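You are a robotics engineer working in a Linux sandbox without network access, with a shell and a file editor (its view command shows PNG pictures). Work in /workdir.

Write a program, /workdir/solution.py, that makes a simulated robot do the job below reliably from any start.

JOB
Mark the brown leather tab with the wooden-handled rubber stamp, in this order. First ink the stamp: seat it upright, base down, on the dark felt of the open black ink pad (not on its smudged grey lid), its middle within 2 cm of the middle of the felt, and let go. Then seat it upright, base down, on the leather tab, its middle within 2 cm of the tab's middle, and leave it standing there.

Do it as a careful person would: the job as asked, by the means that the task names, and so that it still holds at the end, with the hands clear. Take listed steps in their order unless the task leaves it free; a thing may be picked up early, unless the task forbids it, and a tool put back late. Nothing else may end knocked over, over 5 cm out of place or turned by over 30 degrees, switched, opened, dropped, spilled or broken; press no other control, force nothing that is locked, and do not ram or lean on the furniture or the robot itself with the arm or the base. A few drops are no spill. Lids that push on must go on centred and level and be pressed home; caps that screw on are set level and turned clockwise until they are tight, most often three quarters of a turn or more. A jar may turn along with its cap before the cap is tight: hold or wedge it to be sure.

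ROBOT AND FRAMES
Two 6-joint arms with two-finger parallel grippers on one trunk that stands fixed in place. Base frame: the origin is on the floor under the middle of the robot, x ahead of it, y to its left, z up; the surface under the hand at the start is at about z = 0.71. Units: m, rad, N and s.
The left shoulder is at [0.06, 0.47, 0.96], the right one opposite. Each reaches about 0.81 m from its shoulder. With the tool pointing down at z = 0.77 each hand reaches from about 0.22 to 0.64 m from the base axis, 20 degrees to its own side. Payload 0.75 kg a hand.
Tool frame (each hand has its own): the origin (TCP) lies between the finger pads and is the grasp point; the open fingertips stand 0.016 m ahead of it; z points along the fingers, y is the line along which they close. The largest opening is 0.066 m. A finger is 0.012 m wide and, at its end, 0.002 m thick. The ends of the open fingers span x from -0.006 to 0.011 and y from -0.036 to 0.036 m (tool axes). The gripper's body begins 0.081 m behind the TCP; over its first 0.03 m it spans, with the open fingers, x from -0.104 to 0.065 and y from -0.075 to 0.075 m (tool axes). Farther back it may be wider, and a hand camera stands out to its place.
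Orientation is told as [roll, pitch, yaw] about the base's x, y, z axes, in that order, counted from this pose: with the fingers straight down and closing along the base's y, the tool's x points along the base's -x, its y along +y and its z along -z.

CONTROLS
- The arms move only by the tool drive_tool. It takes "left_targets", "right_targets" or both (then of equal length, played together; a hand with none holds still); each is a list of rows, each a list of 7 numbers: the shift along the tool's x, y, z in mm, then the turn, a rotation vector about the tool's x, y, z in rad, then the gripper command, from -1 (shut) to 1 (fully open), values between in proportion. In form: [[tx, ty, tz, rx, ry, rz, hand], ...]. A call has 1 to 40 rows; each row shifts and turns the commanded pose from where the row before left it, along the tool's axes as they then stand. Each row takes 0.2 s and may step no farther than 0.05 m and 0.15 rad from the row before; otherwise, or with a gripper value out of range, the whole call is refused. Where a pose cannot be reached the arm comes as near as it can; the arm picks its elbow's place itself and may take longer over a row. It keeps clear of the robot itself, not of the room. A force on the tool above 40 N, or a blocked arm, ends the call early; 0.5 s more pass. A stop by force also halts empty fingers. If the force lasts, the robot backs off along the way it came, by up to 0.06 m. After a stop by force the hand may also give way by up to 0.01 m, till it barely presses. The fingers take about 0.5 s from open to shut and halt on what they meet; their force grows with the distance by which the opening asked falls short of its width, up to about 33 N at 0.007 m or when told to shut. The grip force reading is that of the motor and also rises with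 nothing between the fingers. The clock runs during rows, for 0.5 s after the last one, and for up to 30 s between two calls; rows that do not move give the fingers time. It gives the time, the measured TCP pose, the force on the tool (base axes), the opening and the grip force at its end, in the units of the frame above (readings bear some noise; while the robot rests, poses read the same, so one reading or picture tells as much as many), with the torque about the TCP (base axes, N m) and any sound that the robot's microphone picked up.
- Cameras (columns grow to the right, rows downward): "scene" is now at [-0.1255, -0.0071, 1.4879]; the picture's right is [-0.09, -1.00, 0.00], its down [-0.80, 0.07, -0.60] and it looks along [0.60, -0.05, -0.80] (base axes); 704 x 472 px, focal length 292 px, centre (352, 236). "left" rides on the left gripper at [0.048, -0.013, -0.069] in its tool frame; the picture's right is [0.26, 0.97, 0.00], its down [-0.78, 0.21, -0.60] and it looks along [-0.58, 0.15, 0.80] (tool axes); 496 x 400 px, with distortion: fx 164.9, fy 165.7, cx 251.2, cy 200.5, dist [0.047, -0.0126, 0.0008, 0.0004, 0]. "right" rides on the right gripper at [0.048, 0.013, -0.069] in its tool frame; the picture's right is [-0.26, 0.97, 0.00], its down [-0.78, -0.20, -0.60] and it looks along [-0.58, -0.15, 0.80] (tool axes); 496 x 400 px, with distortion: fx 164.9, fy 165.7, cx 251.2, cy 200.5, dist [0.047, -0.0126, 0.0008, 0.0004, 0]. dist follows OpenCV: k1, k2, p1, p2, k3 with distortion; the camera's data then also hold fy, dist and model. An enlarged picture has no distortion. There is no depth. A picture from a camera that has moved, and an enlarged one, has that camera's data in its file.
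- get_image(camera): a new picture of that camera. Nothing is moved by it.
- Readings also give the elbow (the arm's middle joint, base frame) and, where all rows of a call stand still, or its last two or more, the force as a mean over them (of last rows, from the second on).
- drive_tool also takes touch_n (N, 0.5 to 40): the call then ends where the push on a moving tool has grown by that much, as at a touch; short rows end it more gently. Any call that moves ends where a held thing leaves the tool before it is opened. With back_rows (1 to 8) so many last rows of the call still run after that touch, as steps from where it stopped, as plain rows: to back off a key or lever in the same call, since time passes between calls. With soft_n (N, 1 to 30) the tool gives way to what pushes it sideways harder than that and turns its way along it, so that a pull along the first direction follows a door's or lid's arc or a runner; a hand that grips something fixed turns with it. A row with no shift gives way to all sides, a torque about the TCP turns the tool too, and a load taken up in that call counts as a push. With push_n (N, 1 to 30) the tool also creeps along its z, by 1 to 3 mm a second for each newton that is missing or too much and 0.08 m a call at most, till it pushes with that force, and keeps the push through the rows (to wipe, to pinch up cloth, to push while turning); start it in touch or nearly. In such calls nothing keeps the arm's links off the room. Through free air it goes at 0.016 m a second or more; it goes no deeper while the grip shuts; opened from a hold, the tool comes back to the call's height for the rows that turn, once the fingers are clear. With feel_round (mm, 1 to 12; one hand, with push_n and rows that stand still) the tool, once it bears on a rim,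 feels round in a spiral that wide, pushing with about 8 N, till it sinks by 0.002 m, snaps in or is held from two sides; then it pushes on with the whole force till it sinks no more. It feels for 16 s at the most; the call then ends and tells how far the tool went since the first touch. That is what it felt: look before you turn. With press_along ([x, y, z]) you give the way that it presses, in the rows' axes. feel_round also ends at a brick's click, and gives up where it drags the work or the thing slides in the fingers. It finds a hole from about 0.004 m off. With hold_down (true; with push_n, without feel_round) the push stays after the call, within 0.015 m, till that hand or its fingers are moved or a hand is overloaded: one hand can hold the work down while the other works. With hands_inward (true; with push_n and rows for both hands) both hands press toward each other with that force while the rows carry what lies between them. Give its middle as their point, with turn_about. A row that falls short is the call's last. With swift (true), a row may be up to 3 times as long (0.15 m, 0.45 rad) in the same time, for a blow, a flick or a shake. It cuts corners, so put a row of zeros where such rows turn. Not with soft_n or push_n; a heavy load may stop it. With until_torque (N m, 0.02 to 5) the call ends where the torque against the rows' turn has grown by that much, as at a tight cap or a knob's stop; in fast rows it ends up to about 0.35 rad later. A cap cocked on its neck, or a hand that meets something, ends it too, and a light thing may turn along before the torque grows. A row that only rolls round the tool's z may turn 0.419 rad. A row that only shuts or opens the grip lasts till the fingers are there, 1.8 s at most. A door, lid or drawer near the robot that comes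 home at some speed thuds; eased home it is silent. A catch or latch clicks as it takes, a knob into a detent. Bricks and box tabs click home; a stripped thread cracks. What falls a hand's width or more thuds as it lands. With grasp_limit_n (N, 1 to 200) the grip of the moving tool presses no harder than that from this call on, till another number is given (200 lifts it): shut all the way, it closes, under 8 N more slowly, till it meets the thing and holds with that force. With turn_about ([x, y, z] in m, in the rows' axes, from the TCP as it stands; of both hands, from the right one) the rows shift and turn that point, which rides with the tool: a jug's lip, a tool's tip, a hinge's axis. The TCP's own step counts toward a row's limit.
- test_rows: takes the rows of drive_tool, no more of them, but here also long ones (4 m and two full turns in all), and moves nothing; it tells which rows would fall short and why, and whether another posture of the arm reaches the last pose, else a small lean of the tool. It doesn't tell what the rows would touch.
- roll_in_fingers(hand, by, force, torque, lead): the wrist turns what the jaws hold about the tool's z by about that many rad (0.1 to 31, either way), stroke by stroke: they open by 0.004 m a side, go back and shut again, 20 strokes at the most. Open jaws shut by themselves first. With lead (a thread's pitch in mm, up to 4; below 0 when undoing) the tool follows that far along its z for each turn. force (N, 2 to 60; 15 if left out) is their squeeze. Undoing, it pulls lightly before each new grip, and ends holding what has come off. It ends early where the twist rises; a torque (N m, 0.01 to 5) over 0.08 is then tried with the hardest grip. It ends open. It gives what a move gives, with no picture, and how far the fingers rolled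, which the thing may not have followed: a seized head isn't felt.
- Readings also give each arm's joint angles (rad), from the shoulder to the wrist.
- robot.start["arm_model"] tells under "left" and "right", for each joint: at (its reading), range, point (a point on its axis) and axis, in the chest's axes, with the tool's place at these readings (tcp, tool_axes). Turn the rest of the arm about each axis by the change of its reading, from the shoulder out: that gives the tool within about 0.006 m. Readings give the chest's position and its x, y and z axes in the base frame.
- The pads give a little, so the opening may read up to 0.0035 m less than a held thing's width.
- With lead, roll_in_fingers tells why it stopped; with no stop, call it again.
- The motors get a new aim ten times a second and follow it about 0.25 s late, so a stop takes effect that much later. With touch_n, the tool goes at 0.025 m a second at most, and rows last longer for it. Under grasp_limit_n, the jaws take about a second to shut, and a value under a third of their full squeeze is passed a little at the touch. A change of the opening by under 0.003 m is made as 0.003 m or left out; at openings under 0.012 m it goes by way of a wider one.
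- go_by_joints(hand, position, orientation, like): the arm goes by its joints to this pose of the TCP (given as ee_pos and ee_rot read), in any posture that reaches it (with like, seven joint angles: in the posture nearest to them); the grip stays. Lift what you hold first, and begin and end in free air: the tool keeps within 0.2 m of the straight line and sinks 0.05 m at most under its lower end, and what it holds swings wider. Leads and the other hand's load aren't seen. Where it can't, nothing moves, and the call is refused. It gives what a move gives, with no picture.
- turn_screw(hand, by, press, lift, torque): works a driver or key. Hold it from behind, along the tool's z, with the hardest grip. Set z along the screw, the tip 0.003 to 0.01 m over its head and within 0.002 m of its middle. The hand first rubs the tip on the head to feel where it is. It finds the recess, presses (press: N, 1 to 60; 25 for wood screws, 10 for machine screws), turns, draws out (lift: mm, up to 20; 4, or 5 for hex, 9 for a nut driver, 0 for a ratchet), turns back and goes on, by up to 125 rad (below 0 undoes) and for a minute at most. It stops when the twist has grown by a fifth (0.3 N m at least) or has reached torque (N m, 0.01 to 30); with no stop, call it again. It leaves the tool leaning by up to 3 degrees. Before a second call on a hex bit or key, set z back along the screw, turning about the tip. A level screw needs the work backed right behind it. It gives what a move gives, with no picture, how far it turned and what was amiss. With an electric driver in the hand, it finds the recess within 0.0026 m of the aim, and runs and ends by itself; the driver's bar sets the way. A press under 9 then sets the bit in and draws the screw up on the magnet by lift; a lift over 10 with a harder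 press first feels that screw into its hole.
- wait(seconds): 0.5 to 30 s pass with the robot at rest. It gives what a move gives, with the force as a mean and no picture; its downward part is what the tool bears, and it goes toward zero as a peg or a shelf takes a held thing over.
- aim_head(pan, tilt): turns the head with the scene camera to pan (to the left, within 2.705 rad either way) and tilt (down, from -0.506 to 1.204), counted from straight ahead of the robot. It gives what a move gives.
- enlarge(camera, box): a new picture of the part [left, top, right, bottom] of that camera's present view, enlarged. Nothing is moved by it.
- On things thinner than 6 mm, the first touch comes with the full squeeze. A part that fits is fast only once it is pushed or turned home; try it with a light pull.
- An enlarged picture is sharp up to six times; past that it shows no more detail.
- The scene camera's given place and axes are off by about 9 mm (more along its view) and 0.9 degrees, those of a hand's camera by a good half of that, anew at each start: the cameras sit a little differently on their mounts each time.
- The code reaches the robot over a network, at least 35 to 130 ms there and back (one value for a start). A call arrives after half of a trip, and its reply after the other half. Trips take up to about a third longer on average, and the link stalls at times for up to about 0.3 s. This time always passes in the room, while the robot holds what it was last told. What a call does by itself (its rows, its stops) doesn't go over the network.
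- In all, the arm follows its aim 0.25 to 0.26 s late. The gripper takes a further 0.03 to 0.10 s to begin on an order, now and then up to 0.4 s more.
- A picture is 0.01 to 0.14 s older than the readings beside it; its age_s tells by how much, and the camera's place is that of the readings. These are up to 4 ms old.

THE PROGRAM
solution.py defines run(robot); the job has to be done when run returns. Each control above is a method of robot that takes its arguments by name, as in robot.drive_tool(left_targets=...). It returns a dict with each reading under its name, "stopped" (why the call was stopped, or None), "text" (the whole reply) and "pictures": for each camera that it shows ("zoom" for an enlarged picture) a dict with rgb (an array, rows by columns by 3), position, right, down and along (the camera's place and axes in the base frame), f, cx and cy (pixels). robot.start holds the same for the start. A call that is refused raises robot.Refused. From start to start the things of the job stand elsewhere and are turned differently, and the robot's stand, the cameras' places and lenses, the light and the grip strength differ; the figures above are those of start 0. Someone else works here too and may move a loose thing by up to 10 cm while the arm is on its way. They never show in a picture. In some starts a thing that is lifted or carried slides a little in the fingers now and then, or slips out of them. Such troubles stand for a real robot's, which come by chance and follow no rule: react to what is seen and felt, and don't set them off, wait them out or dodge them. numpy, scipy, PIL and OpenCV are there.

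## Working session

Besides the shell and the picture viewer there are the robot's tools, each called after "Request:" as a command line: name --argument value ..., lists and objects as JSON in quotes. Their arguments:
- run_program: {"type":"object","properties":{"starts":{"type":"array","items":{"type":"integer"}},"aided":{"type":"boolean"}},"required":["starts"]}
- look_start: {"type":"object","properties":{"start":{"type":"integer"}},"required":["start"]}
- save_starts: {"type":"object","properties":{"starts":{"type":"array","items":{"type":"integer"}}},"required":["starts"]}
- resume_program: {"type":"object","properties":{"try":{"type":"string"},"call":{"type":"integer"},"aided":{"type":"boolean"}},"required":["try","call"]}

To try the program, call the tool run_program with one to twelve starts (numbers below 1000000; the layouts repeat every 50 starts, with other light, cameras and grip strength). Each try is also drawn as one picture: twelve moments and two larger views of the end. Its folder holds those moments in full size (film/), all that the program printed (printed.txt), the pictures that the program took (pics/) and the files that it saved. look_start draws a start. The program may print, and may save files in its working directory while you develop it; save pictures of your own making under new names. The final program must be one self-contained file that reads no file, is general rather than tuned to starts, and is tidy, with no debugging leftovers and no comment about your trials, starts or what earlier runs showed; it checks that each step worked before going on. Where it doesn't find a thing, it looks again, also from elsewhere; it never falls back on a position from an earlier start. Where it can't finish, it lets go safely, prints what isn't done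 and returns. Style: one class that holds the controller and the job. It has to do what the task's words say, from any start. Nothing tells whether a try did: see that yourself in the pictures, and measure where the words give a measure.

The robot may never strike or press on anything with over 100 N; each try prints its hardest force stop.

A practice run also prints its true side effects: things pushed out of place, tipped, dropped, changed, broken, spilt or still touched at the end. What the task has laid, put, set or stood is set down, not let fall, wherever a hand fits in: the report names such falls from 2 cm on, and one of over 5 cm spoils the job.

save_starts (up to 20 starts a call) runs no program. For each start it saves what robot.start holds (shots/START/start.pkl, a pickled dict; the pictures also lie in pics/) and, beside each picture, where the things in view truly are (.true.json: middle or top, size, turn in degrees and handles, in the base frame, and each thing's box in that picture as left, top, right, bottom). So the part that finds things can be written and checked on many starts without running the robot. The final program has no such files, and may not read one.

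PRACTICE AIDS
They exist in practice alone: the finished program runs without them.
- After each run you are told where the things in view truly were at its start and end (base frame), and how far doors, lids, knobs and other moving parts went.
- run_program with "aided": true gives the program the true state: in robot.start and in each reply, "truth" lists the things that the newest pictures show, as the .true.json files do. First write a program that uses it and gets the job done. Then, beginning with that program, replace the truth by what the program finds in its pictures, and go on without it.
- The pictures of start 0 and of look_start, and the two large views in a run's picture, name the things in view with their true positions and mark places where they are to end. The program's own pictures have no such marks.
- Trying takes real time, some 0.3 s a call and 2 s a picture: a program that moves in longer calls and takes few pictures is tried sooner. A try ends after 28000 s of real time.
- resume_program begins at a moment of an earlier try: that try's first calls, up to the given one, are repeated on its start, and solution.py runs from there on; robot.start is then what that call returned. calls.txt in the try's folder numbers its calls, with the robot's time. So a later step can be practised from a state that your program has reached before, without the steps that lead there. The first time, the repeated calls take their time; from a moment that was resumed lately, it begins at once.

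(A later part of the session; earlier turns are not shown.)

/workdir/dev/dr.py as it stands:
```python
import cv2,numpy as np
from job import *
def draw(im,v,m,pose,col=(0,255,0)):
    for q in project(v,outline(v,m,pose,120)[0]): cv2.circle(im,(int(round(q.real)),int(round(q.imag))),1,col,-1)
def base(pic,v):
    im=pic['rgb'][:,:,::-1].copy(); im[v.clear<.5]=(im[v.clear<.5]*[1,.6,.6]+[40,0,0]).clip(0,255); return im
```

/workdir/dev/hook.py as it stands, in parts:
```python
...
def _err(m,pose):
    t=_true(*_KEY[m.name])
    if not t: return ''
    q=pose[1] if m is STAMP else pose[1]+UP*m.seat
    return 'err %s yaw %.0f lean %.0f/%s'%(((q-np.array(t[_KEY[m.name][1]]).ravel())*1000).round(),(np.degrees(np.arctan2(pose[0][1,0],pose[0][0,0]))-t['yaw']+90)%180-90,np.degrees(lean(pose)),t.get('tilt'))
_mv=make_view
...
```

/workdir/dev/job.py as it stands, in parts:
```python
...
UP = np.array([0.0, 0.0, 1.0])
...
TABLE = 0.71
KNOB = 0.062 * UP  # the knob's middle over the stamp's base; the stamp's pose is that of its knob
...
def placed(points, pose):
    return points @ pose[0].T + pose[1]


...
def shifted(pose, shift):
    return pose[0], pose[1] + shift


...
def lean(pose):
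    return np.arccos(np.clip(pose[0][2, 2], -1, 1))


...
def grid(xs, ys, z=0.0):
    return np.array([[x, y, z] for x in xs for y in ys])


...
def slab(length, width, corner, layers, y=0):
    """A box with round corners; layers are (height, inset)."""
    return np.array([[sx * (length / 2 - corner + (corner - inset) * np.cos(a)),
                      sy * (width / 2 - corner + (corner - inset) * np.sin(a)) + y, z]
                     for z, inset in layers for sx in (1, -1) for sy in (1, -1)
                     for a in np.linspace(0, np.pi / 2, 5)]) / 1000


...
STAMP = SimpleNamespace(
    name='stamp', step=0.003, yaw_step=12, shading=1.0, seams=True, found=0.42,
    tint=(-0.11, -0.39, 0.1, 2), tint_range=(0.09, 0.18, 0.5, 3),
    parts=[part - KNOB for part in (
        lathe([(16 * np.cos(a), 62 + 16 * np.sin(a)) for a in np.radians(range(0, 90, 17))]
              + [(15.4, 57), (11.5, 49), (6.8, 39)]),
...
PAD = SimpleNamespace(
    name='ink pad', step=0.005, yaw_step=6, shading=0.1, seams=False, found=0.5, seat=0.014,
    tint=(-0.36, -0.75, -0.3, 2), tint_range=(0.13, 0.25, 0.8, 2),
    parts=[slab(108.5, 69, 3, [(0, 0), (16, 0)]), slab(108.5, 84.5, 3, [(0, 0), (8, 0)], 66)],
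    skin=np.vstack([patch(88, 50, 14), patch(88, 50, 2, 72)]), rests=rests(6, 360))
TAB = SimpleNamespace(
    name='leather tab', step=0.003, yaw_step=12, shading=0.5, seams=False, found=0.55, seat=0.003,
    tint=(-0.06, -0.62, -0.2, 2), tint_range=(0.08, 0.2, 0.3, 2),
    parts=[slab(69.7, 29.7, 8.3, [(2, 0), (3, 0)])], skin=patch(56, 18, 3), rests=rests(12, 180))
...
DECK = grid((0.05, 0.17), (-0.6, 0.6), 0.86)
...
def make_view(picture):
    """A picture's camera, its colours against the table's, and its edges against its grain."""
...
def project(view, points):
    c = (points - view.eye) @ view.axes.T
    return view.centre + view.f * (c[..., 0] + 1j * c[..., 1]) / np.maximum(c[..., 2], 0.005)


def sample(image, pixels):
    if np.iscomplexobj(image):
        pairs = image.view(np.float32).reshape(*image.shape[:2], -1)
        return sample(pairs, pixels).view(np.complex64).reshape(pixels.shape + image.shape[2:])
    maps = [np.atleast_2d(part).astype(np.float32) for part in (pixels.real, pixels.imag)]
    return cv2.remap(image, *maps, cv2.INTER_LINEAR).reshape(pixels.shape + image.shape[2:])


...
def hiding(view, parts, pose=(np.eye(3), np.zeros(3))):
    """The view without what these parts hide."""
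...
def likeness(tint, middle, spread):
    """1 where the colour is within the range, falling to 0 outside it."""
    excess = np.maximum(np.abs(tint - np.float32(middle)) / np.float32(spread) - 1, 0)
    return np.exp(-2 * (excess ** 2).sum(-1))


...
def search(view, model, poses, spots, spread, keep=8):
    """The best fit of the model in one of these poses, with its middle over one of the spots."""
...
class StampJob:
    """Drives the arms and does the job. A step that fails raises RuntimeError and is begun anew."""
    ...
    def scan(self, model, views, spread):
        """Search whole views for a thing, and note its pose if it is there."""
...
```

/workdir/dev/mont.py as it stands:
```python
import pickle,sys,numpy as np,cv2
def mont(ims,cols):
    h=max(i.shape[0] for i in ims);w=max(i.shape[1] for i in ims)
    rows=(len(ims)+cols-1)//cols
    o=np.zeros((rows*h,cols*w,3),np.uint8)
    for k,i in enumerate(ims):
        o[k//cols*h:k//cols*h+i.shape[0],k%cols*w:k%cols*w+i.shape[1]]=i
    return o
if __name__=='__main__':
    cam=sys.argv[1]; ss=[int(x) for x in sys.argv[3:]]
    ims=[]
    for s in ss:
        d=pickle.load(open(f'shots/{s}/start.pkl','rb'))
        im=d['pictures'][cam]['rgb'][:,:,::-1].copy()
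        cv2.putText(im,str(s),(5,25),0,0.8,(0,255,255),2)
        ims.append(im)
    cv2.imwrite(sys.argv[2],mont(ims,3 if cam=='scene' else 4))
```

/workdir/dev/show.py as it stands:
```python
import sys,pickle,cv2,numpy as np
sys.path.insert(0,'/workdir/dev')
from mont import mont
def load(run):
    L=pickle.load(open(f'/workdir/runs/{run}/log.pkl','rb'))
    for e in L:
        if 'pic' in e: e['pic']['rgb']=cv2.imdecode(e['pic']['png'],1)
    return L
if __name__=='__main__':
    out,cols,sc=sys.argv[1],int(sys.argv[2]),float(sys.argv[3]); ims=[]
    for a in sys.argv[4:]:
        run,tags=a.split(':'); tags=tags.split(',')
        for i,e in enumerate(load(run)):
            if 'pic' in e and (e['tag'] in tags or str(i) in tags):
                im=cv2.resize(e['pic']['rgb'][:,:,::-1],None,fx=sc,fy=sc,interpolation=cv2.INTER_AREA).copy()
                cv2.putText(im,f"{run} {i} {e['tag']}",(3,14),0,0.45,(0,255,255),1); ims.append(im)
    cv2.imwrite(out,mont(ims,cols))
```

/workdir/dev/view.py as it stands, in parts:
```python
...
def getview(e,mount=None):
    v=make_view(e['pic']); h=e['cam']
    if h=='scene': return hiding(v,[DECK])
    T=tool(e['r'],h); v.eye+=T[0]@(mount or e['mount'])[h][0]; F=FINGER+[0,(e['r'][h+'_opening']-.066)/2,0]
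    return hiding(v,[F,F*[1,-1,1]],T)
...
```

View /workdir/dev/m1.png

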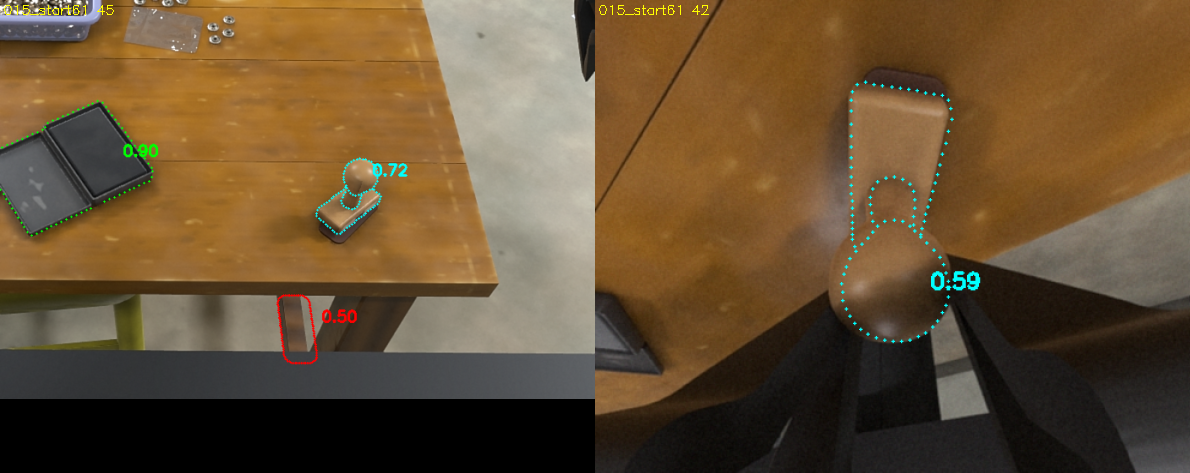

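```bash
cd /workdir/dev && cat > ring.py <<'EOF'
import sys,glob,os
sys.path.insert(0,'/workdir/dev')
from view import *
def strange(view,points):
    pixels = project(view, points * [1, 1, 0] + UP * TABLE)
    wood = likeness(sample(view.tint, pixels), (-0.04, -0.1, 0, 2), (0.13, 0.3, 0.6, 2.5))
    c=sample(view.clear, pixels)
    return np.mean((1 - wood) * c), ((1-wood)@c)/(c.sum()+1)
ring=slab(94,54,20,[(0,0)])
ring=np.vstack([ring,grid((-.014,0,.014),(-.027,.027))])
out=[]
for d in sorted(glob.glob('/workdir/runs/00[78]_*')+glob.glob('/workdir/runs/01*')):
    run=os.path.basename(d)
    if not os.path.exists(d+'/log.pkl'): continue
    L=pickle.load(open(d+'/log.pkl','rb')) if 0 else load(run); seen=set()
    for i,e in enumerate(L):
        if e['cam']!='scene': continue
        t=[t for t in e['truth'] if t['name']=='leather tab' and 'centre' in t]
        for n,pose,s in e['fits']:
            if n!='leather tab' or s<.3 or not t: continue
            key=tuple((pose[1][:2]*100).round())+(round(s,1),)
            if key in seen: continue
            seen.add(key)
            v=getview(e); ok=np.hypot(*(pose[1]-t[0]['centre'])[:2])<.045
            for n2,p2,s2 in e['fits']:
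                if n2=='stamp' and s2>.42: v=hiding(v,STAMP.parts,p2)
            out.append((ok,round(float(s),2),*np.round(strange(v,placed(ring,pose)),2).tolist(),run,i,(pose[1][:2]*1000).round().tolist()))
for o in sorted([o for o in out if not o[0]],reverse=True): print(o)
T=[o for o in out if o[0]]
print(len(T))
for o in sorted(T,key=lambda o:o[1]-.3*o[3])[:22]: print(o)
print('max strange',sorted(T,key=lambda o:-o[3])[:5])
EOF
OMP_NUM_THREADS=1 python3 ring.py
```

```text
(np.False_, 0.53, 0.0, 0.0, '007_start0', 24, [479.0, 70.0])
(np.False_, 0.5, 0.3400000035762787, 0.5199999809265137, '015_start61', 45, [268.0, -185.0])
(np.False_, 0.45, 0.5799999833106995, 0.5600000023841858, '013_start66', 80, [328.0, -169.0])
(np.False_, 0.45, 0.0, 0.0, '007_start0', 24, [489.0, 157.0])
(np.False_, 0.44, 0.36000001430511475, 0.550000011920929, '014_start65', 0, [262.0, 374.0])
(np.False_, 0.43, 0.6399999856948853, 0.6200000047683716, '010_start5', 40, [353.0, -196.0])
(np.False_, 0.42, 0.0, 0.0, '007_start0', 1, [489.0, 134.0])
(np.False_, 0.41, 0.1899999976158142, 0.3199999928474426, '008_start6', 21, [259.0, -391.0])
(np.False_, 0.4, 0.7300000190734863, 0.699999988079071, '012_start55', 36, [329.0, -196.0])
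(np.False_, 0.4, 0.3400000035762787, 0.3199999928474426, '008_start7', 22, [277.0, -327.0])
(np.False_, 0.39, 0.3400000035762787, 0.41999998688697815, '010_start3', 25, [282.0, -185.0])
(np.False_, 0.38, 0.49000000953674316, 0.4699999988079071, '010_start13', 29, [297.0, -429.0])
(np.False_, 0.38, 0.3799999952316284, 0.4000000059604645, '010_start9', 32, [304.0, -439.0])
(np.False_, 0.37, 0.4099999964237213, 0.4000000059604645, '010_start4', 24, [279.0, -357.0])
(np.False_, 0.37, 0.3499999940395355, 0.4300000071525574, '014_start53', 31, [281.0, -206.0])
(np.False_, 0.37, 0.23000000417232513, 0.30000001192092896, '008_start8', 83, [267.0, -340.0])
(np.False_, 0.37, 0.23000000417232513, 0.2199999988079071, '008_start1', 22, [374.0, -359.0])
(np.False_, 0.37, 0.1599999964237213, 0.27000001072883606, '014_start71', 23, [268.0, -437.0])
(np.False_, 0.35, 0.33000001311302185, 0.5099999904632568, '014_start53', 8, [269.0, 419.0])
(np.False_, 0.35, 0.23000000417232513, 0.4300000071525574, '010_start3', 13, [263.0, 443.0])
(np.False_, 0.33, 0.46000000834465027, 0.5699999928474426, '014_start66', 8, [331.0, 459.0])
(np.False_, 0.33, 0.30000001192092896, 0.5600000023841858, '015_start61', 20, [432.0, 119.0])
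(np.False_, 0.33, 0.23000000417232513, 0.41999998688697815, '010_start3', 0, [263.0, 443.0])
(np.False_, 0.32, 0.5, 0.5699999928474426, '011_start16', 0, [314.0, 450.0])
(np.False_, 0.32, 0.41999998688697815, 0.47999998927116394, '010_start2', 32, [290.0, -341.0])
(np.False_, 0.32, 0.3400000035762787, 0.5199999809265137, '014_start53', 0, [269.0, 419.0])
(np.False_, 0.31, 0.3100000023841858, 0.4399999976158142, '011_start26', 23, [407.0, 76.0])
(np.False_, 0.3, 0.4000000059604645, 0.3799999952316284, '011_start28', 22, [555.0, 159.0])
50
(np.True_, 0.32, 0.0, 0.0, '015_start67', 27, [421.0, -72.0])
(np.True_, 0.4, 0.0, 0.0, '012_start73', 44, [458.0, -11.0])
(np.True_, 0.49, 0.0, 0.0, '014_start65', 23, [453.0, -242.0])
(np.True_, 0.51, 0.0, 0.0, '015_start75', 59, [355.0, -181.0])
(np.True_, 0.52, 0.0, 0.0, '013_start105', 39, [514.0, -224.0])
(np.True_, 0.54, 0.0, 0.0, '011_start16', 22, [413.0, -232.0])
(np.True_, 0.54, 0.0, 0.0, '014_start62', 25, [380.0, -206.0])
(np.True_, 0.54, 0.0, 0.0, '014_start66', 32, [421.0, -231.0])
(np.True_, 0.54, 0.0, 0.0, '014_start74', 23, [528.0, -179.0])
(np.True_, 0.61, 0.0, 0.0, '008_start8', 1, [391.0, -264.0])
(np.True_, 0.73, 0.07999999821186066, 0.11999999731779099, '010_start2', 1, [261.0, -124.0])
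(np.True_, 0.85, 0.41999998688697815, 0.4000000059604645, '010_start18', 1, [497.0, -207.0])
(np.True_, 0.85, 0.41999998688697815, 0.4000000059604645, '010_start18', 8, [497.0, -207.0])
(np.True_, 0.74, 0.0, 0.0, '015_start52', 1, [243.0, -117.0])
(np.True_, 0.77, 0.0, 0.0, '007_start0', 1, [308.0, -316.0])
(np.True_, 0.78, 0.0, 0.0, '011_start14', 1, [396.0, -171.0])
(np.True_, 0.78, 0.0, 0.0, '015_start52', 46, [247.0, -127.0])
(np.True_, 0.81, 0.0, 0.0, '008_start6', 1, [395.0, -187.0])
(np.True_, 0.83, 0.0, 0.0, '015_start67', 0, [423.0, -88.0])
(np.True_, 0.84, 0.0, 0.0, '011_start28', 1, [419.0, -168.0])
(np.True_, 0.87, 0.0, 0.0, '014_start62', 1, [378.0, -205.0])
(np.True_, 0.87, 0.0, 0.0, '014_start71', 1, [286.0, -257.0])
max strange [(np.True_, 0.85, 0.41999998688697815, 0.4000000059604645, '010_start18', 1, [497.0, -207.0]), (np.True_, 0.85, 0.41999998688697815, 0.4000000059604645, '010_start18', 8, [497.0, -207.0]), (np.True_, 0.94, 0.15000000596046448, 0.1599999964237213, '011_start29', 0, [404.0, -67.0]), (np.True_, 0.73, 0.07999999821186066, 0.11999999731779099, '010_start2', 1, [261.0, -124.0]), (np.True_, 0.77, 0.0, 0.0, '007_start0', 1, [308.0, -316.0])]
```

```bash
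cd /workdir && python3 dev/view.py 2 1.2 007_start0:24,1 008_start8:1 010_start18:1
```

```text
(no output)
```

View /workdir/dev/m1.png

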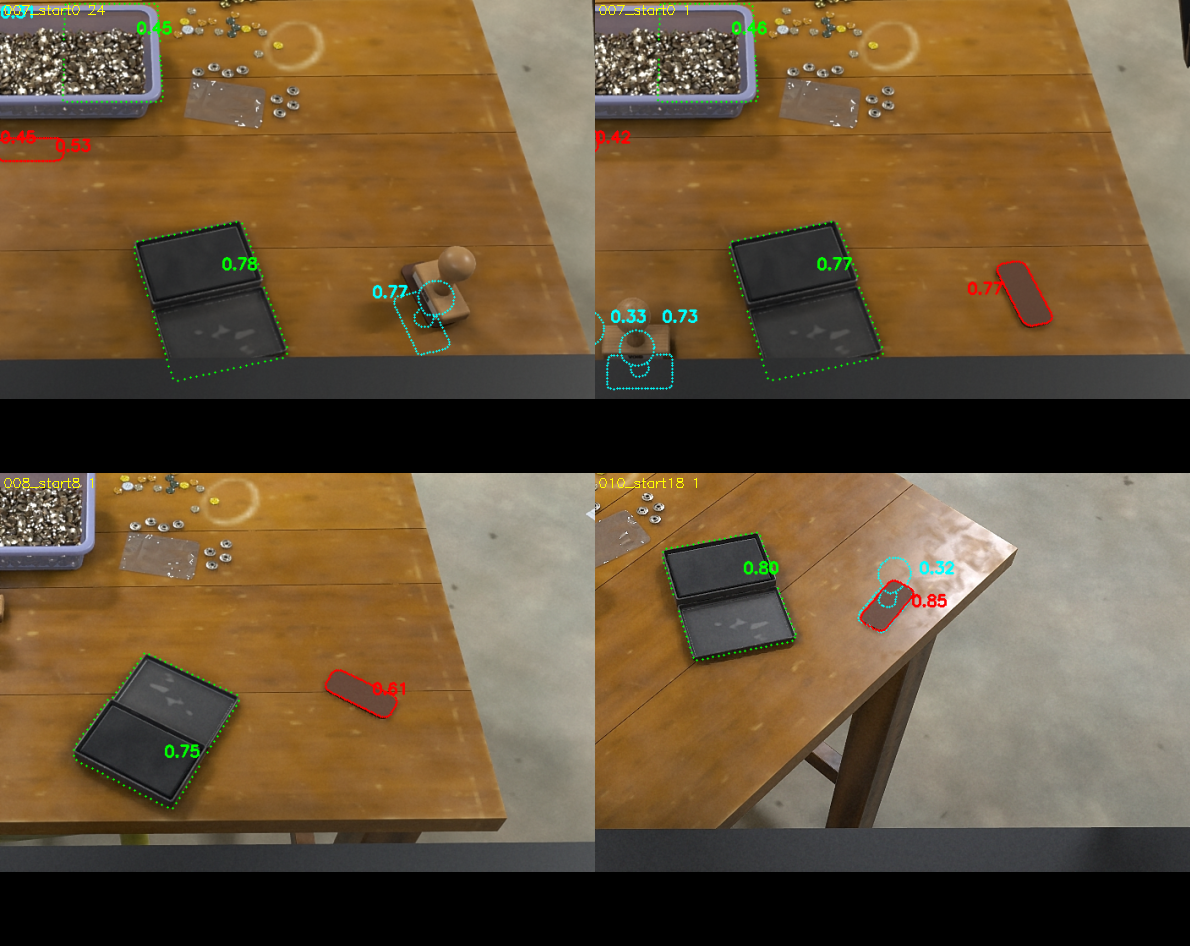

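```bash
cd /workdir/dev && cat > tabs.py <<'EOF'
import sys,glob,os
sys.path.insert(0,'/workdir/dev')
from view import *
k=int(sys.argv[1]); span=np.arange(-.27,.27,TAB.step)
for d in sorted(glob.glob('/workdir/runs/00[78]_*')+glob.glob('/workdir/runs/01*'))[k::2]:
    run=os.path.basename(d)
    if not os.path.exists(d+'/log.pkl'): continue
    L=load(run); S=[i for i,e in enumerate(L) if e['cam']=='scene']
    for tag,pair in (('first',S[:2]),('last',S[-2:])):
        res=[]
        for i,y in zip(pair,(.2,-.2)):
            e=L[i]; v=getview(e); t=[t for t in L[pair[1]]['truth'] if t['name']=='leather tab' and 'centre' in t]
            if not t: continue
            spots=grid(span,span)+[.4,y,TABLE]; c=np.array(t[0]['centre']); dist=np.hypot(*(spots-c)[:,:2].T)
            if tag=='first' and y<0: res.append(('true',search(v,TAB,TAB.rests,spots[dist<.06],StampJob.SCENE_SPREAD)))
            if tag=='last': res.append(('false',search(v,TAB,TAB.rests,spots[dist>.09],StampJob.SCENE_SPREAD)))
        for n,f in res:
            if f.score: print(n,'%.2f'%f.score,run,(f.pose[1][:2]*1000).round(),flush=True)
EOF
(OMP_NUM_THREADS=1 python3 tabs.py 0 > f1.txt 2>&1 & OMP_NUM_THREADS=1 python3 tabs.py 1 > f2.txt 2>&1; wait); cat f1.txt f2.txt | grep ^true | sort | head -8; cat f1.txt f2.txt | grep -c ^true; cat f1.txt f2.txt | grep ^false | sort -r | head -8; cat f1.txt f2.txt | grep -c ^false; cd ..; echo hand views; grep -hE "leather tab 9 " runs/01*/trace.txt | awk '{print $6}' | sort | head -20 | tr '\n' ' '
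```

```text
true 0.74 010_start2 [ 261. -124.]
true 0.74 015_start52 [ 243. -117.]
true 0.78 011_start14 [ 396. -171.]
true 0.84 011_start28 [ 419. -168.]
true 0.85 010_start18 [ 497. -207.]
true 0.87 008_start8 [ 392. -265.]
true 0.87 014_start62 [ 378. -205.]
true 0.87 014_start71 [ 286. -257.]
36
false 0.50 015_start61 [ 268. -185.]
false 0.49 011_start16 [ 283. -175.]
false 0.46 014_start66 [ 328. -169.]
false 0.45 013_start66 [ 328. -169.]
false 0.43 014_start65 [ 261. -253.]
false 0.43 010_start5 [ 353. -196.]
false 0.42 014_start65 [262. 374.]
false 0.41 014_start74 [ 295. -439.]
72
hand views
0.00 0.01 0.01 0.02 0.02 0.03 0.12 0.19 0.19 0.25 0.31 0.36 0.76 0.81 0.82 0.82 0.82 0.83 0.84 0.84 
```

```bash
cd /workdir && sed -i "s/seams=False, found=0.55, seat=0.003/seams=False, found=0.62, seat=0.003/" dev/job.py && grep -n "found=0" dev/job.py && cp dev/job.py solution.py && python3 -m py_compile solution.py && grep -nE "truth|open\(|pickle|trace\.txt" solution.py; md5sum solution.py
```

```text
112:    name='stamp', step=0.003, yaw_step=12, shading=1.0, seams=True, found=0.42,
123:    name='ink pad', step=0.005, yaw_step=6, shading=0.1, seams=False, found=0.5, seat=0.014,
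128:    name='leather tab', step=0.003, yaw_step=12, shading=0.5, seams=False, found=0.62, seat=0.003,
2b8f0c47b8c752841e11b59b604d176b  solution.py
```

Request:
run_program --starts '[30,31,32,33,34]'

```text
start 30: the program ran to its end; ended at 148 s after 100 calls; force stops 0; side effects: none; picture: runs/016_start30/film.png
truly, at the start (base frame, m): rubber stamp middle [0.368, 0.126, 0.749], turned -90.0 degrees; ink pad top [0.381, -0.182, 0.724], turned 138.0 degrees; middle of the leather tab top [0.236, -0.212, 0.713], turned 11.0 degrees; snap tray middle [0.532, 0.073, 0.734], turned -90.0 degrees; zip bag middle [0.537, 0.274, 0.742], its own corners [[0.543, 0.336, 0.738], [0.482, 0.304, 0.746], [0.528, 0.214, 0.739], [0.59, 0.249, 0.745]], 100% lying open; ink pad middle [0.357, -0.209, 0.718], turned 138.0 degrees; snap fastener middle [0.541, -0.116, 0.712], turned -18.0 degrees; zip bag middle [0.496, -0.141, 0.711], its own corners [[0.458, -0.179, 0.711], [0.516, -0.191, 0.711], [0.534, -0.108, 0.711], [0.475, -0.096, 0.711]], 100% lying open; snap fastener middle [0.489, -0.218, 0.712], turned -53.0 degrees; zip bag middle [0.514, 0.31, 0.741], its own corners [[0.463, 0.357, 0.749], [0.457, 0.272, 0.732], [0.561, 0.263, 0.747], [0.568, 0.348, 0.739]], 100% lying open; snap fastener middle [0.478, -0.201, 0.712], turned -56.0 degrees; snap fastener middle [0.511, -0.22, 0.712], turned -86.0 degrees; snap fastener middle [0.499, -0.201, 0.712], turned -85.0 degrees; zip bag middle [0.594, 0.275, 0.741], its own corners [[0.639, 0.313, 0.734], [0.57, 0.328, 0.739], [0.551, 0.24, 0.749], [0.621, 0.227, 0.753]], 100% lying open; leather tab middle [0.236, -0.212, 0.712], turned -79.0 degrees; zip bag middle [0.598, 0.317, 0.74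], its own corners [[0.534, 0.341, 0.744], [0.547, 0.272, 0.743], [0.657, 0.293, 0.737], [0.642, 0.36, 0.752]], 100% lying open
truly, at the end (base frame, m): rubber stamp middle [0.236, -0.21, 0.752], turned 101.0 degrees; ink pad top [0.381, -0.182, 0.724], turned 138.0 degrees; middle of the leather tab top [0.236, -0.212, 0.713], turned 11.0 degrees; zip bag middle [0.476, 0.373, 0.741], its own corners [[0.532, 0.384, 0.737], [0.482, 0.432, 0.746], [0.42, 0.365, 0.746], [0.474, 0.319, 0.746]], 100% lying open; zip bag middle [0.502, 0.376, 0.742], its own corners [[0.492, 0.314, 0.743], [0.555, 0.342, 0.744], [0.513, 0.436, 0.741], [0.451, 0.403, 0.751]], 100% lying open; zip bag middle [0.507, 0.454, 0.738], its own corners [[0.509, 0.392, 0.736], [0.565, 0.434, 0.738], [0.508, 0.51, 0.725], [0.453, 0.466, 0.724]], 97% lying open; zip bag middle [0.515, 0.425, 0.742], its own corners [[0.54, 0.364, 0.739], [0.58, 0.432, 0.74], [0.492, 0.483, 0.751], [0.455, 0.414, 0.751]], 100% lying open; zip bag middle [0.514, 0.31, 0.741], its own corners [[0.463, 0.357, 0.749], [0.457, 0.272, 0.732], [0.561, 0.263, 0.747], [0.568, 0.348, 0.739]], 100% lying open; zip bag middle [0.55, 0.395, 0.74], its own corners [[0.553, 0.328, 0.738], [0.615, 0.38, 0.74], [0.549, 0.459, 0.747], [0.489, 0.405, 0.741]], 100% lying open; zip bag middle [0.571, 0.451, 0.743], its own corners [[0.532, 0.492, 0.748], [0.519, 0.433, 0.743], [0.607, 0.412, 0.743], [0.62, 0.471, 0.738]], 100% lying open; bag wad middle [0.554, 0.414, 0.726], turned -87.0 degrees; zip bag middle [0.537, 0.274, 0.742], its own corners [[0.543, 0.336, 0.738], [0.482, 0.304, 0.746], [0.528, 0.214, 0.739], [0.59, 0.249, 0.745]], 100% lying open; bag wad middle [0.554, 0.336, 0.726], turned -93.0 degrees; zip bag middle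 [0.586, 0.475, 0.738], its own corners [[0.559, 0.42, 0.738], [0.628, 0.43, 0.734], [0.615, 0.526, 0.744], [0.546, 0.518, 0.738]], 100% lying open; zip bag middle [0.6, 0.389, 0.741], its own corners [[0.6, 0.452, 0.737], [0.541, 0.413, 0.744], [0.597, 0.33, 0.737], [0.656, 0.37, 0.748]], 100% lying open; ink pad middle [0.357, -0.209, 0.718], turned 138.0 degrees
The stamp stands on the ink pad.
The stamp stands on the leather tab.

start 31: the program ran to its end; ended at 116 s after 81 calls; force stops 0; side effects: none; picture: runs/016_start31/film.png
truly, at the start (base frame, m): rubber stamp middle [0.374, 0.222, 0.749], turned -90.0 degrees; ink pad top [0.376, -0.088, 0.724], turned -92.0 degrees; middle of the leather tab top [0.311, -0.151, 0.713], turned -169.0 degrees; ink pad middle [0.412, -0.089, 0.718], turned -92.0 degrees; leather tab middle [0.311, -0.151, 0.712], turned 101.0 degrees; snap fastener middle [0.528, -0.151, 0.712], turned -56.0 degrees; snap fastener middle [0.539, -0.168, 0.712], turned -53.0 degrees; snap tray middle [0.582, 0.123, 0.734], turned -90.0 degrees; snap fastener middle [0.549, -0.151, 0.712], turned -85.0 degrees; zip bag middle [0.546, -0.091, 0.711], its own corners [[0.508, -0.129, 0.711], [0.566, -0.141, 0.711], [0.584, -0.058, 0.711], [0.525, -0.046, 0.711]], 100% lying open; snap fastener middle [0.561, -0.17, 0.712], turned -86.0 degrees; zip bag middle [0.587, 0.324, 0.742], its own corners [[0.593, 0.386, 0.738], [0.532, 0.354, 0.746], [0.578, 0.264, 0.739], [0.64, 0.299, 0.745]], 100% lying open; zip bag middle [0.564, 0.36, 0.741], its own corners [[0.513, 0.407, 0.749], [0.507, 0.322, 0.732], [0.611, 0.313, 0.747], [0.618, 0.398, 0.739]], 100% lying open; snap fastener middle [0.588, -0.099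, 0.712], turned -44.0 degrees; snap fastener middle [0.593, -0.117, 0.712], turned -64.0 degrees; snap fastener middle [0.591, -0.066, 0.712], turned -18.0 degrees
truly, at the end (base frame, m): rubber stamp middle [0.307, -0.15, 0.752], turned -79.0 degrees; ink pad top [0.376, -0.088, 0.724], turned -92.0 degrees; middle of the leather tab top [0.311, -0.151, 0.713], turned -169.0 degrees; zip bag middle [0.526, 0.423, 0.741], its own corners [[0.582, 0.434, 0.737], [0.532, 0.482, 0.746], [0.47, 0.414, 0.746], [0.524, 0.369, 0.746]], 100% lying open; zip bag middle [0.552, 0.426, 0.742], its own corners [[0.542, 0.364, 0.743], [0.605, 0.392, 0.744], [0.563, 0.486, 0.741], [0.501, 0.453, 0.751]], 100% lying open; zip bag middle [0.564, 0.36, 0.741], its own corners [[0.513, 0.407, 0.749], [0.507, 0.322, 0.732], [0.611, 0.313, 0.747], [0.618, 0.398, 0.739]], 100% lying open; zip bag middle [0.565, 0.475, 0.742], its own corners [[0.59, 0.414, 0.739], [0.63, 0.482, 0.74], [0.542, 0.533, 0.751], [0.505, 0.464, 0.751]], 100% lying open; zip bag middle [0.557, 0.504, 0.738], its own corners [[0.559, 0.442, 0.736], [0.615, 0.484, 0.738], [0.558, 0.56, 0.725], [0.503, 0.516, 0.724]], 97% lying open; zip bag middle [0.6, 0.445, 0.74], its own corners [[0.603, 0.378, 0.738], [0.665, 0.43, 0.74], [0.599, 0.509, 0.747], [0.539, 0.455, 0.741]], 100% lying open; zip bag middle [0.587, 0.324, 0.742], its own corners [[0.593, 0.386, 0.738], [0.532, 0.354, 0.746], [0.578, 0.264, 0.739], [0.64, 0.299, 0.745]], 100% lying open; bag wad middle [0.604, 0.386, 0.726], turned -93.0 degrees; bag wad middle [0.604, 0.464, 0.726], turned -87.0 degrees; zip bag middle [0.621, 0.501, 0.743], its own corners [[0.582, 0.542, 0.748], [0.569, 0.483, 0.743], [0.657, 0.462, 0.743], [0.67, 0.521, 0.738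]], 100% lying open; zip bag middle [0.65, 0.439, 0.741], its own corners [[0.65, 0.502, 0.737], [0.591, 0.463, 0.744], [0.647, 0.38, 0.737], [0.706, 0.42, 0.748]], 100% lying open; zip bag middle [0.648, 0.367, 0.74], its own corners [[0.584, 0.391, 0.744], [0.598, 0.322, 0.743], [0.707, 0.343, 0.737], [0.692, 0.41, 0.752]], 100% lying open; leather tab middle [0.311, -0.151, 0.712], turned 101.0 degrees
The stamp stands on the ink pad.
The stamp stands on the leather tab.

start 32: the program ran to its end; ended at 164 s after 112 calls; force stops 0; side effects: none; picture: runs/016_start32/film.png
truly, at the start (base frame, m): rubber stamp middle [0.262, 0.257, 0.749], turned -90.0 degrees; ink pad top [0.373, -0.149, 0.724], turned 86.0 degrees; middle of the leather tab top [0.295, -0.286, 0.713], turned 35.0 degrees; leather tab middle [0.295, -0.286, 0.712], turned -55.0 degrees; ink pad middle [0.337, -0.146, 0.718], turned 86.0 degrees; snap fastener middle [0.539, -0.167, 0.712], turned -53.0 degrees; snap fastener middle [0.528, -0.151, 0.712], turned -55.0 degrees; zip bag middle [0.546, -0.091, 0.711], its own corners [[0.508, -0.129, 0.711], [0.566, -0.141, 0.711], [0.584, -0.058, 0.711], [0.525, -0.045, 0.711]], 100% lying open; snap tray middle [0.582, 0.124, 0.734], turned -90.0 degrees; shank button middle [0.735, -0.069, 0.714], turned -43.0 degrees
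truly, at the end (base frame, m): rubber stamp middle [0.291, -0.291, 0.752], turned -55.0 degrees; ink pad top [0.373, -0.149, 0.724], turned 86.0 degrees; middle of the leather tab top [0.295, -0.286, 0.713], turned 35.0 degrees; zip bag middle [0.526, 0.423, 0.741], its own corners [[0.582, 0.434, 0.737], [0.532, 0.482, 0.746], [0.47, 0.415, 0.746], [0.524, 0.369, 0.746]], 100% lying open; leather tab middle [0.295, -0.286, 0.712], turned -55.0 degrees; zip bag middle [0.552, 0.426, 0.742], its own corners [[0.542, 0.364, 0.743], [0.605, 0.392, 0.744], [0.563, 0.486, 0.741], [0.501, 0.453, 0.751]], 100% lying open; zip bag middle [0.564, 0.36, 0.741], its own corners [[0.513, 0.407, 0.749], [0.507, 0.322, 0.732], [0.611, 0.313, 0.747], [0.617, 0.398, 0.739]], 100% lying open; zip bag middle [0.565, 0.475, 0.742], its own corners [[0.59, 0.414, 0.739], [0.63, 0.483, 0.74], [0.542, 0.533, 0.751], [0.505, 0.464, 0.751]], 100% lying open; zip bag middle [0.557, 0.504, 0.738], its own corners [[0.559, 0.443, 0.736], [0.615, 0.484, 0.738], [0.558, 0.56, 0.725], [0.503, 0.516, 0.724]], 97% lying open; zip bag middle [0.6, 0.445, 0.74], its own corners [[0.603, 0.378, 0.738], [0.665, 0.43, 0.74], [0.599, 0.509, 0.747], [0.539, 0.455, 0.741]], 100% lying open; zip bag middle [0.587, 0.324, 0.742], its own corners [[0.593, 0.386, 0.738], [0.532, 0.354, 0.746], [0.578, 0.265, 0.739], [0.64, 0.299, 0.745]], 100% lying open; bag wad middle [0.604, 0.386, 0.726], turned -93.0 degrees; bag wad middle [0.604, 0.464, 0.726], turned -87.0 degrees; zip bag middle [0.621, 0.501, 0.743], its own corners [[0.582, 0.542, 0.748], [0.569, 0.483, 0.743], [0.657, 0.462, 0.743], [0.67, 0.521, 0.738]], 100% lying open; ink pad middle [0.337, -0.146, 0.718], turned 86.0 degrees; zip bag middle [0.65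, 0.44, 0.741], its own corners [[0.65, 0.503, 0.737], [0.591, 0.463, 0.744], [0.647, 0.38, 0.737], [0.706, 0.42, 0.748]], 100% lying open
The stamp stands on the ink pad.
The stamp stands on the leather tab.

start 33: the program ran to its end; ended at 123 s after 83 calls; force stops 0; side effects: none; picture: runs/016_start33/film.png
truly, at the start (base frame, m): rubber stamp middle [0.474, 0.205, 0.749], turned -90.0 degrees; ink pad top [0.295, 0.119, 0.724], turned 161.0 degrees; middle of the leather tab top [0.461, -0.242, 0.713], turned 6.0 degrees; snap fastener middle [0.528, -0.101, 0.712], turned -56.0 degrees; leather tab middle [0.461, -0.242, 0.712], turned -84.0 degrees; snap fastener middle [0.539, -0.118, 0.712], turned -53.0 degrees; snap fastener middle [0.549, -0.101, 0.712], turned -85.0 degrees; snap fastener middle [0.561, -0.12, 0.712], turned -86.0 degrees; zip bag middle [0.546, -0.041, 0.711], its own corners [[0.508, -0.079, 0.711], [0.566, -0.091, 0.711], [0.584, -0.008, 0.711], [0.525, 0.004, 0.711]], 100% lying open; ink pad middle [0.283, 0.085, 0.718], turned 161.0 degrees; snap fastener middle [0.593, -0.067, 0.712], turned -64.0 degrees; snap fastener middle [0.588, -0.049, 0.712], turned -44.0 degrees; snap fastener middle [0.598, -0.034, 0.712], turned -17.0 degrees; snap fastener middle [0.591, -0.016, 0.712], turned -18.0 degrees; shirt button middle [0.659, -0.008, 0.711], turned -24.0 degrees; snap tray middle [0.582, 0.173, 0.734], turned -90.0 degrees
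truly, at the end (base frame, m): rubber stamp middle [0.462, -0.242, 0.752], turned -82.0 degrees; ink pad top [0.295, 0.119, 0.724], turned 161.0 degrees; middle of the leather tab top [0.461, -0.242, 0.713], turned 6.0 degrees; zip bag middle [0.526, 0.473, 0.741], its own corners [[0.582, 0.484, 0.737], [0.532, 0.532, 0.746], [0.47, 0.464, 0.746], [0.524, 0.419, 0.746]], 100% lying open; zip bag middle [0.552, 0.476, 0.742], its own corners [[0.542, 0.414, 0.743], [0.605, 0.442, 0.744], [0.563, 0.536, 0.741], [0.501, 0.503, 0.751]], 100% lying open; zip bag middle [0.564, 0.41, 0.741], its own corners [[0.513, 0.457, 0.749], [0.507, 0.372, 0.732], [0.611, 0.363, 0.747], [0.618, 0.448, 0.739]], 100% lying open; zip bag middle [0.565, 0.525, 0.742], its own corners [[0.59, 0.464, 0.739], [0.63, 0.532, 0.74], [0.542, 0.583, 0.751], [0.505, 0.514, 0.751]], 100% lying open; zip bag middle [0.587, 0.374, 0.742], its own corners [[0.593, 0.436, 0.738], [0.533, 0.404, 0.746], [0.578, 0.314, 0.739], [0.64, 0.349, 0.745]], 100% lying open; leather tab middle [0.461, -0.242, 0.712], turned -84.0 degrees; zip bag middle [0.557, 0.554, 0.738], its own corners [[0.559, 0.492, 0.736], [0.615, 0.534, 0.738], [0.558, 0.61, 0.725], [0.503, 0.566, 0.724]], 97% lying open; zip bag middle [0.6, 0.495, 0.74], its own corners [[0.603, 0.428, 0.738], [0.665, 0.48, 0.74], [0.599, 0.559, 0.747], [0.539, 0.505, 0.741]], 100% lying open; bag wad middle [0.604, 0.436, 0.726], turned -93.0 degrees; bag wad middle [0.604, 0.514, 0.726], turned -87.0 degrees; zip bag middle [0.622, 0.551, 0.743], its own corners [[0.582, 0.592, 0.748], [0.569, 0.533, 0.743], [0.657, 0.512, 0.743], [0.67, 0.571, 0.738]], 100% lying open; zip bag middle [0.648, 0.417, 0.74], its own corners [[0.584, 0.441, 0.744], [0.598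, 0.372, 0.743], [0.707, 0.393, 0.737], [0.692, 0.46, 0.752]], 100% lying open; zip bag middle [0.645, 0.375, 0.741], its own corners [[0.689, 0.413, 0.734], [0.62, 0.428, 0.739], [0.601, 0.34, 0.749], [0.671, 0.327, 0.753]], 100% lying open
The stamp stands on the ink pad.
The stamp stands on the leather tab.

start 34: the program ran to its end; ended at 128 s after 82 calls; force stops 0; side effects: none; picture: runs/016_start34/film.png
truly, at the start (base frame, m): rubber stamp middle [0.474, 0.329, 0.749], turned -90.0 degrees; ink pad top [0.296, 0.042, 0.724], turned -61.0 degrees; middle of the leather tab top [0.392, -0.204, 0.713], turned 140.0 degrees; leather tab middle [0.392, -0.204, 0.712], turned 50.0 degrees; snap fastener middle [0.578, -0.101, 0.712], turned -56.0 degrees; snap fastener middle [0.589, -0.118, 0.712], turned -53.0 degrees; snap fastener middle [0.599, -0.101, 0.712], turned -85.0 degrees; ink pad middle [0.328, 0.06, 0.718], turned -61.0 degrees; snap fastener middle [0.611, -0.12, 0.712], turned -86.0 degrees; zip bag middle [0.596, -0.041, 0.711], its own corners [[0.558, -0.079, 0.711], [0.616, -0.091, 0.711], [0.634, -0.008, 0.711], [0.575, 0.004, 0.711]], 100% lying open; snap tray middle [0.632, 0.173, 0.734], turned -90.0 degrees; zip bag middle [0.614, 0.41, 0.741], its own corners [[0.563, 0.457, 0.749], [0.557, 0.372, 0.732], [0.661, 0.363, 0.747], [0.668, 0.447, 0.739]], 100% lying open; zip bag middle [0.637, 0.374, 0.742], its own corners [[0.643, 0.436, 0.738], [0.582, 0.404, 0.746], [0.628, 0.314, 0.739], [0.69, 0.349, 0.745]], 100% lying open; zip bag middle [0.576, 0.473, 0.741], its own corners [[0.632, 0.483, 0.737], [0.582, 0.532, 0.746], [0.52, 0.464, 0.746], [0.574, 0.419, 0.746]], 100% lying open; snap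 fastener middle [0.643, -0.067, 0.712], turned -64.0 degrees; snap fastener middle [0.638, -0.049, 0.712], turned -44.0 degrees
truly, at the end (base frame, m): rubber stamp middle [0.393, -0.199, 0.752], turned -130.0 degrees; ink pad top [0.296, 0.042, 0.724], turned -61.0 degrees; middle of the leather tab top [0.392, -0.204, 0.713], turned 141.0 degrees; zip bag middle [0.576, 0.473, 0.741], its own corners [[0.632, 0.483, 0.737], [0.582, 0.532, 0.746], [0.52, 0.464, 0.746], [0.574, 0.419, 0.746]], 100% lying open; zip bag middle [0.602, 0.476, 0.742], its own corners [[0.592, 0.414, 0.743], [0.655, 0.442, 0.744], [0.613, 0.535, 0.741], [0.551, 0.503, 0.751]], 100% lying open; leather tab middle [0.392, -0.204, 0.712], turned 51.0 degrees; zip bag middle [0.614, 0.41, 0.741], its own corners [[0.563, 0.457, 0.749], [0.557, 0.372, 0.732], [0.661, 0.363, 0.747], [0.668, 0.447, 0.739]], 100% lying open; zip bag middle [0.615, 0.525, 0.742], its own corners [[0.64, 0.464, 0.739], [0.68, 0.532, 0.74], [0.592, 0.583, 0.751], [0.555, 0.514, 0.751]], 100% lying open; zip bag middle [0.637, 0.374, 0.742], its own corners [[0.643, 0.436, 0.738], [0.582, 0.404, 0.746], [0.628, 0.314, 0.739], [0.69, 0.349, 0.745]], 100% lying open; zip bag middle [0.607, 0.554, 0.738], its own corners [[0.609, 0.492, 0.736], [0.665, 0.534, 0.738], [0.608, 0.61, 0.725], [0.553, 0.566, 0.724]], 97% lying open; zip bag middle [0.65, 0.495, 0.74], its own corners [[0.653, 0.428, 0.738], [0.715, 0.48, 0.74], [0.649, 0.559, 0.747], [0.589, 0.505, 0.741]], 100% lying open; bag wad middle [0.654, 0.436, 0.726], turned -93.0 degrees; bag wad middle [0.654, 0.514, 0.726], turned -87.0 degrees; zip bag middle [0.672, 0.551, 0.743], its own corners [[0.632, 0.592, 0.748], [0.619, 0.533, 0.743], [0.707, 0.512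, 0.743], [0.72, 0.571, 0.738]], 100% lying open; zip bag middle [0.698, 0.417, 0.74], its own corners [[0.634, 0.441, 0.744], [0.648, 0.372, 0.743], [0.757, 0.393, 0.737], [0.742, 0.46, 0.752]], 100% lying open; zip bag middle [0.695, 0.375, 0.741], its own corners [[0.739, 0.413, 0.734], [0.67, 0.428, 0.739], [0.651, 0.34, 0.749], [0.721, 0.327, 0.753]], 100% lying open
The stamp stands on the ink pad.
The stamp stands on the leather tab.
```

```bash
cd /workdir && ls runs/016_start31 runs/016_start31/pics | head -90; head -c 600 runs/016_start31/pics/$(ls runs/016_start31/pics | grep json | tail -1); echo; sed -n '1,12p;36,50p' runs/016_start31/calls.txt | cut -c1-150
```

```text
runs/016_start31:
calls.txt
film
film.png
pics
printed.txt
solution.py

runs/016_start31/pics:
000_left.json
000_left.png
000_right.json
000_right.png
000_scene.json
000_scene.png
007_scene.json
007_scene.png
008_zoom.json
008_zoom.png
009_zoom.json
009_zoom.png
013_zoom.json
013_zoom.png
015_zoom.json
015_zoom.png
018_zoom.json
018_zoom.png
021_zoom.json
021_zoom.png
025_zoom.json
025_zoom.png
028_zoom.json
028_zoom.png
034_zoom.json
034_zoom.png
036_zoom.json
036_zoom.png
043_zoom.json
043_zoom.png
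047_zoom.json
047_zoom.png
053_scene.json
053_scene.png
054_zoom.json
054_zoom.png
055_zoom.json
055_zoom.png
060_zoom.json
060_zoom.png
062_zoom.json
062_zoom.png
065_zoom.json
065_zoom.png
067_zoom.json
067_zoom.png
070_zoom.json
070_zoom.png
074_zoom.json
074_zoom.png
077_zoom.json
077_zoom.png
082_zoom.json
082_zoom.png
088_zoom.json
088_zoom.png
093_scene.json
093_scene.png
094_zoom.json
094_zoom.png
095_zoom.json
095_zoom.png
{"position": [-0.1284, 0.0001, 1.4843], "right": [0.0005, -1.0, 0.0], "down": [-0.8256, -0.0004, -0.5642], "along": [0.5642, 0.0003, -0.8256], "f": 1100.2, "cx": 114.8, "cy": 250.8, "age_s": 0.128}
1 1.1 s aim_head
2 2.5 s drive_tool
3 3.9 s drive_tool
4 5.2 s drive_tool
5 6.5 s drive_tool
6 6.6 s get_image
7 6.7 s enlarge
8 6.8 s enlarge
9 23.9 s drive_tool
10 25.9 s drive_tool
11 25.9 s enlarge
12 28.0 s drive_tool
36 53.7 s enlarge
37 54.7 s drive_tool
38 56.0 s drive_tool
39 57.4 s drive_tool
40 57.5 s enlarge
41 59.0 s drive_tool
42 60.6 s drive_tool
43 62.1 s drive_tool
44 63.7 s drive_tool
45 63.7 s get_image
46 63.8 s enlarge
47 64.0 s enlarge
48 83.3 s drive_tool
49 84.9 s drive_tool
50 86.2 s drive_tool
```

```bash
cd /workdir && cat > dev/inkcheck.py <<'EOF'
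# crops of every survey after the first: stamp against the felt's middle (green: 2 cm circle, red: stamp's foot)
import sys,glob,json,os
sys.path.insert(0,'/workdir/dev')
from job import *
from mont import mont
def pic(p):
    d=json.load(open(p[:-4]+'.json')); d['rgb']=cv2.imread(p)[:,:,::-1].copy(); return d
ims=[]
for run in sys.argv[1:]:
    P=sorted(glob.glob(f'/workdir/runs/{run}/pics/*.png')); S=[i for i,p in enumerate(P) if p.endswith('scene.png')][1:]
    for k in S[-2:]:
        pics=[pic(p) for p in P[k+1:k+3]]; tiles=[(hiding(make_view(p),[DECK]),np.array([.4,y,TABLE])) for p,y in zip(pics,(.2,-.2))]
        J=StampJob.__new__(StampJob); J.where={}
        for m in (PAD,STAMP): J.scan(m,tiles,J.SCENE_SPREAD)
        st=J.where.get('stamp'); pad=J.where.get('ink pad')
        if st is None:
            print(run,os.path.basename(P[k]),'stamp not seen by the scene camera'); st=shifted(pad,KNOB+UP*.014) if k==S[-2] else (np.eye(3),np.array([.25,-.2,.775]))
        i=0 if st[1][1]>0 else 1; v=tiles[i][0]; im=pics[i]['rgb'][:,:,::-1].copy(); txt='end'
        if k==S[-2]:
            seat=pad[1]+UP*.014; sight=st[1]-v.eye; off=st[1]-seat-KNOB; off=off-sight*off[2]/sight[2]; txt='felt %.0f mm'%(1000*np.linalg.norm(off))
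            for q in project(v,seat+.02*np.array([[np.cos(a),np.sin(a),0] for a in np.arange(0,6.28,.16)])): cv2.circle(im,(int(q.real),int(q.imag)),1,(0,255,0),-1)
            q=project(v,seat+off); cv2.circle(im,(int(q.real),int(q.imag)),2,(0,0,255),-1)
            print(run,txt,'lean %.0f'%np.degrees(lean(st)))
        c=project(v,st[1]-UP*.045); im=cv2.getRectSubPix(im,(200,200),(c.real,c.imag)); im=cv2.resize(im,(256,256))
        cv2.putText(im,run[4:]+' '+txt,(3,14),0,.5,(0,255,255),1); ims.append(im)
n=len(ims)//2; ims=ims[::2]+ims[1::2]
cv2.imwrite('/workdir/dev/m1.png',mont(ims,n))
EOF
OMP_NUM_THREADS=1 python3 dev/inkcheck.py 016_start30 016_start31 016_start32 016_start33 016_start34
```

```text
016_start30 felt 3 mm lean 0
016_start31 felt 3 mm lean 0
016_start32 felt 2 mm lean 0
016_start33 felt 2 mm lean 0
016_start34 felt 1 mm lean 0
```

View /workdir/dev/m1.png

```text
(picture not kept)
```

```bash
cd /workdir && md5sum solution.py dev/job.py && ls runs | tail -6
```

```text
2b8f0c47b8c752841e11b59b604d176b  solution.py
2b8f0c47b8c752841e11b59b604d176b  dev/job.py
015_start75
016_start30
016_start31
016_start32
016_start33
016_start34
```

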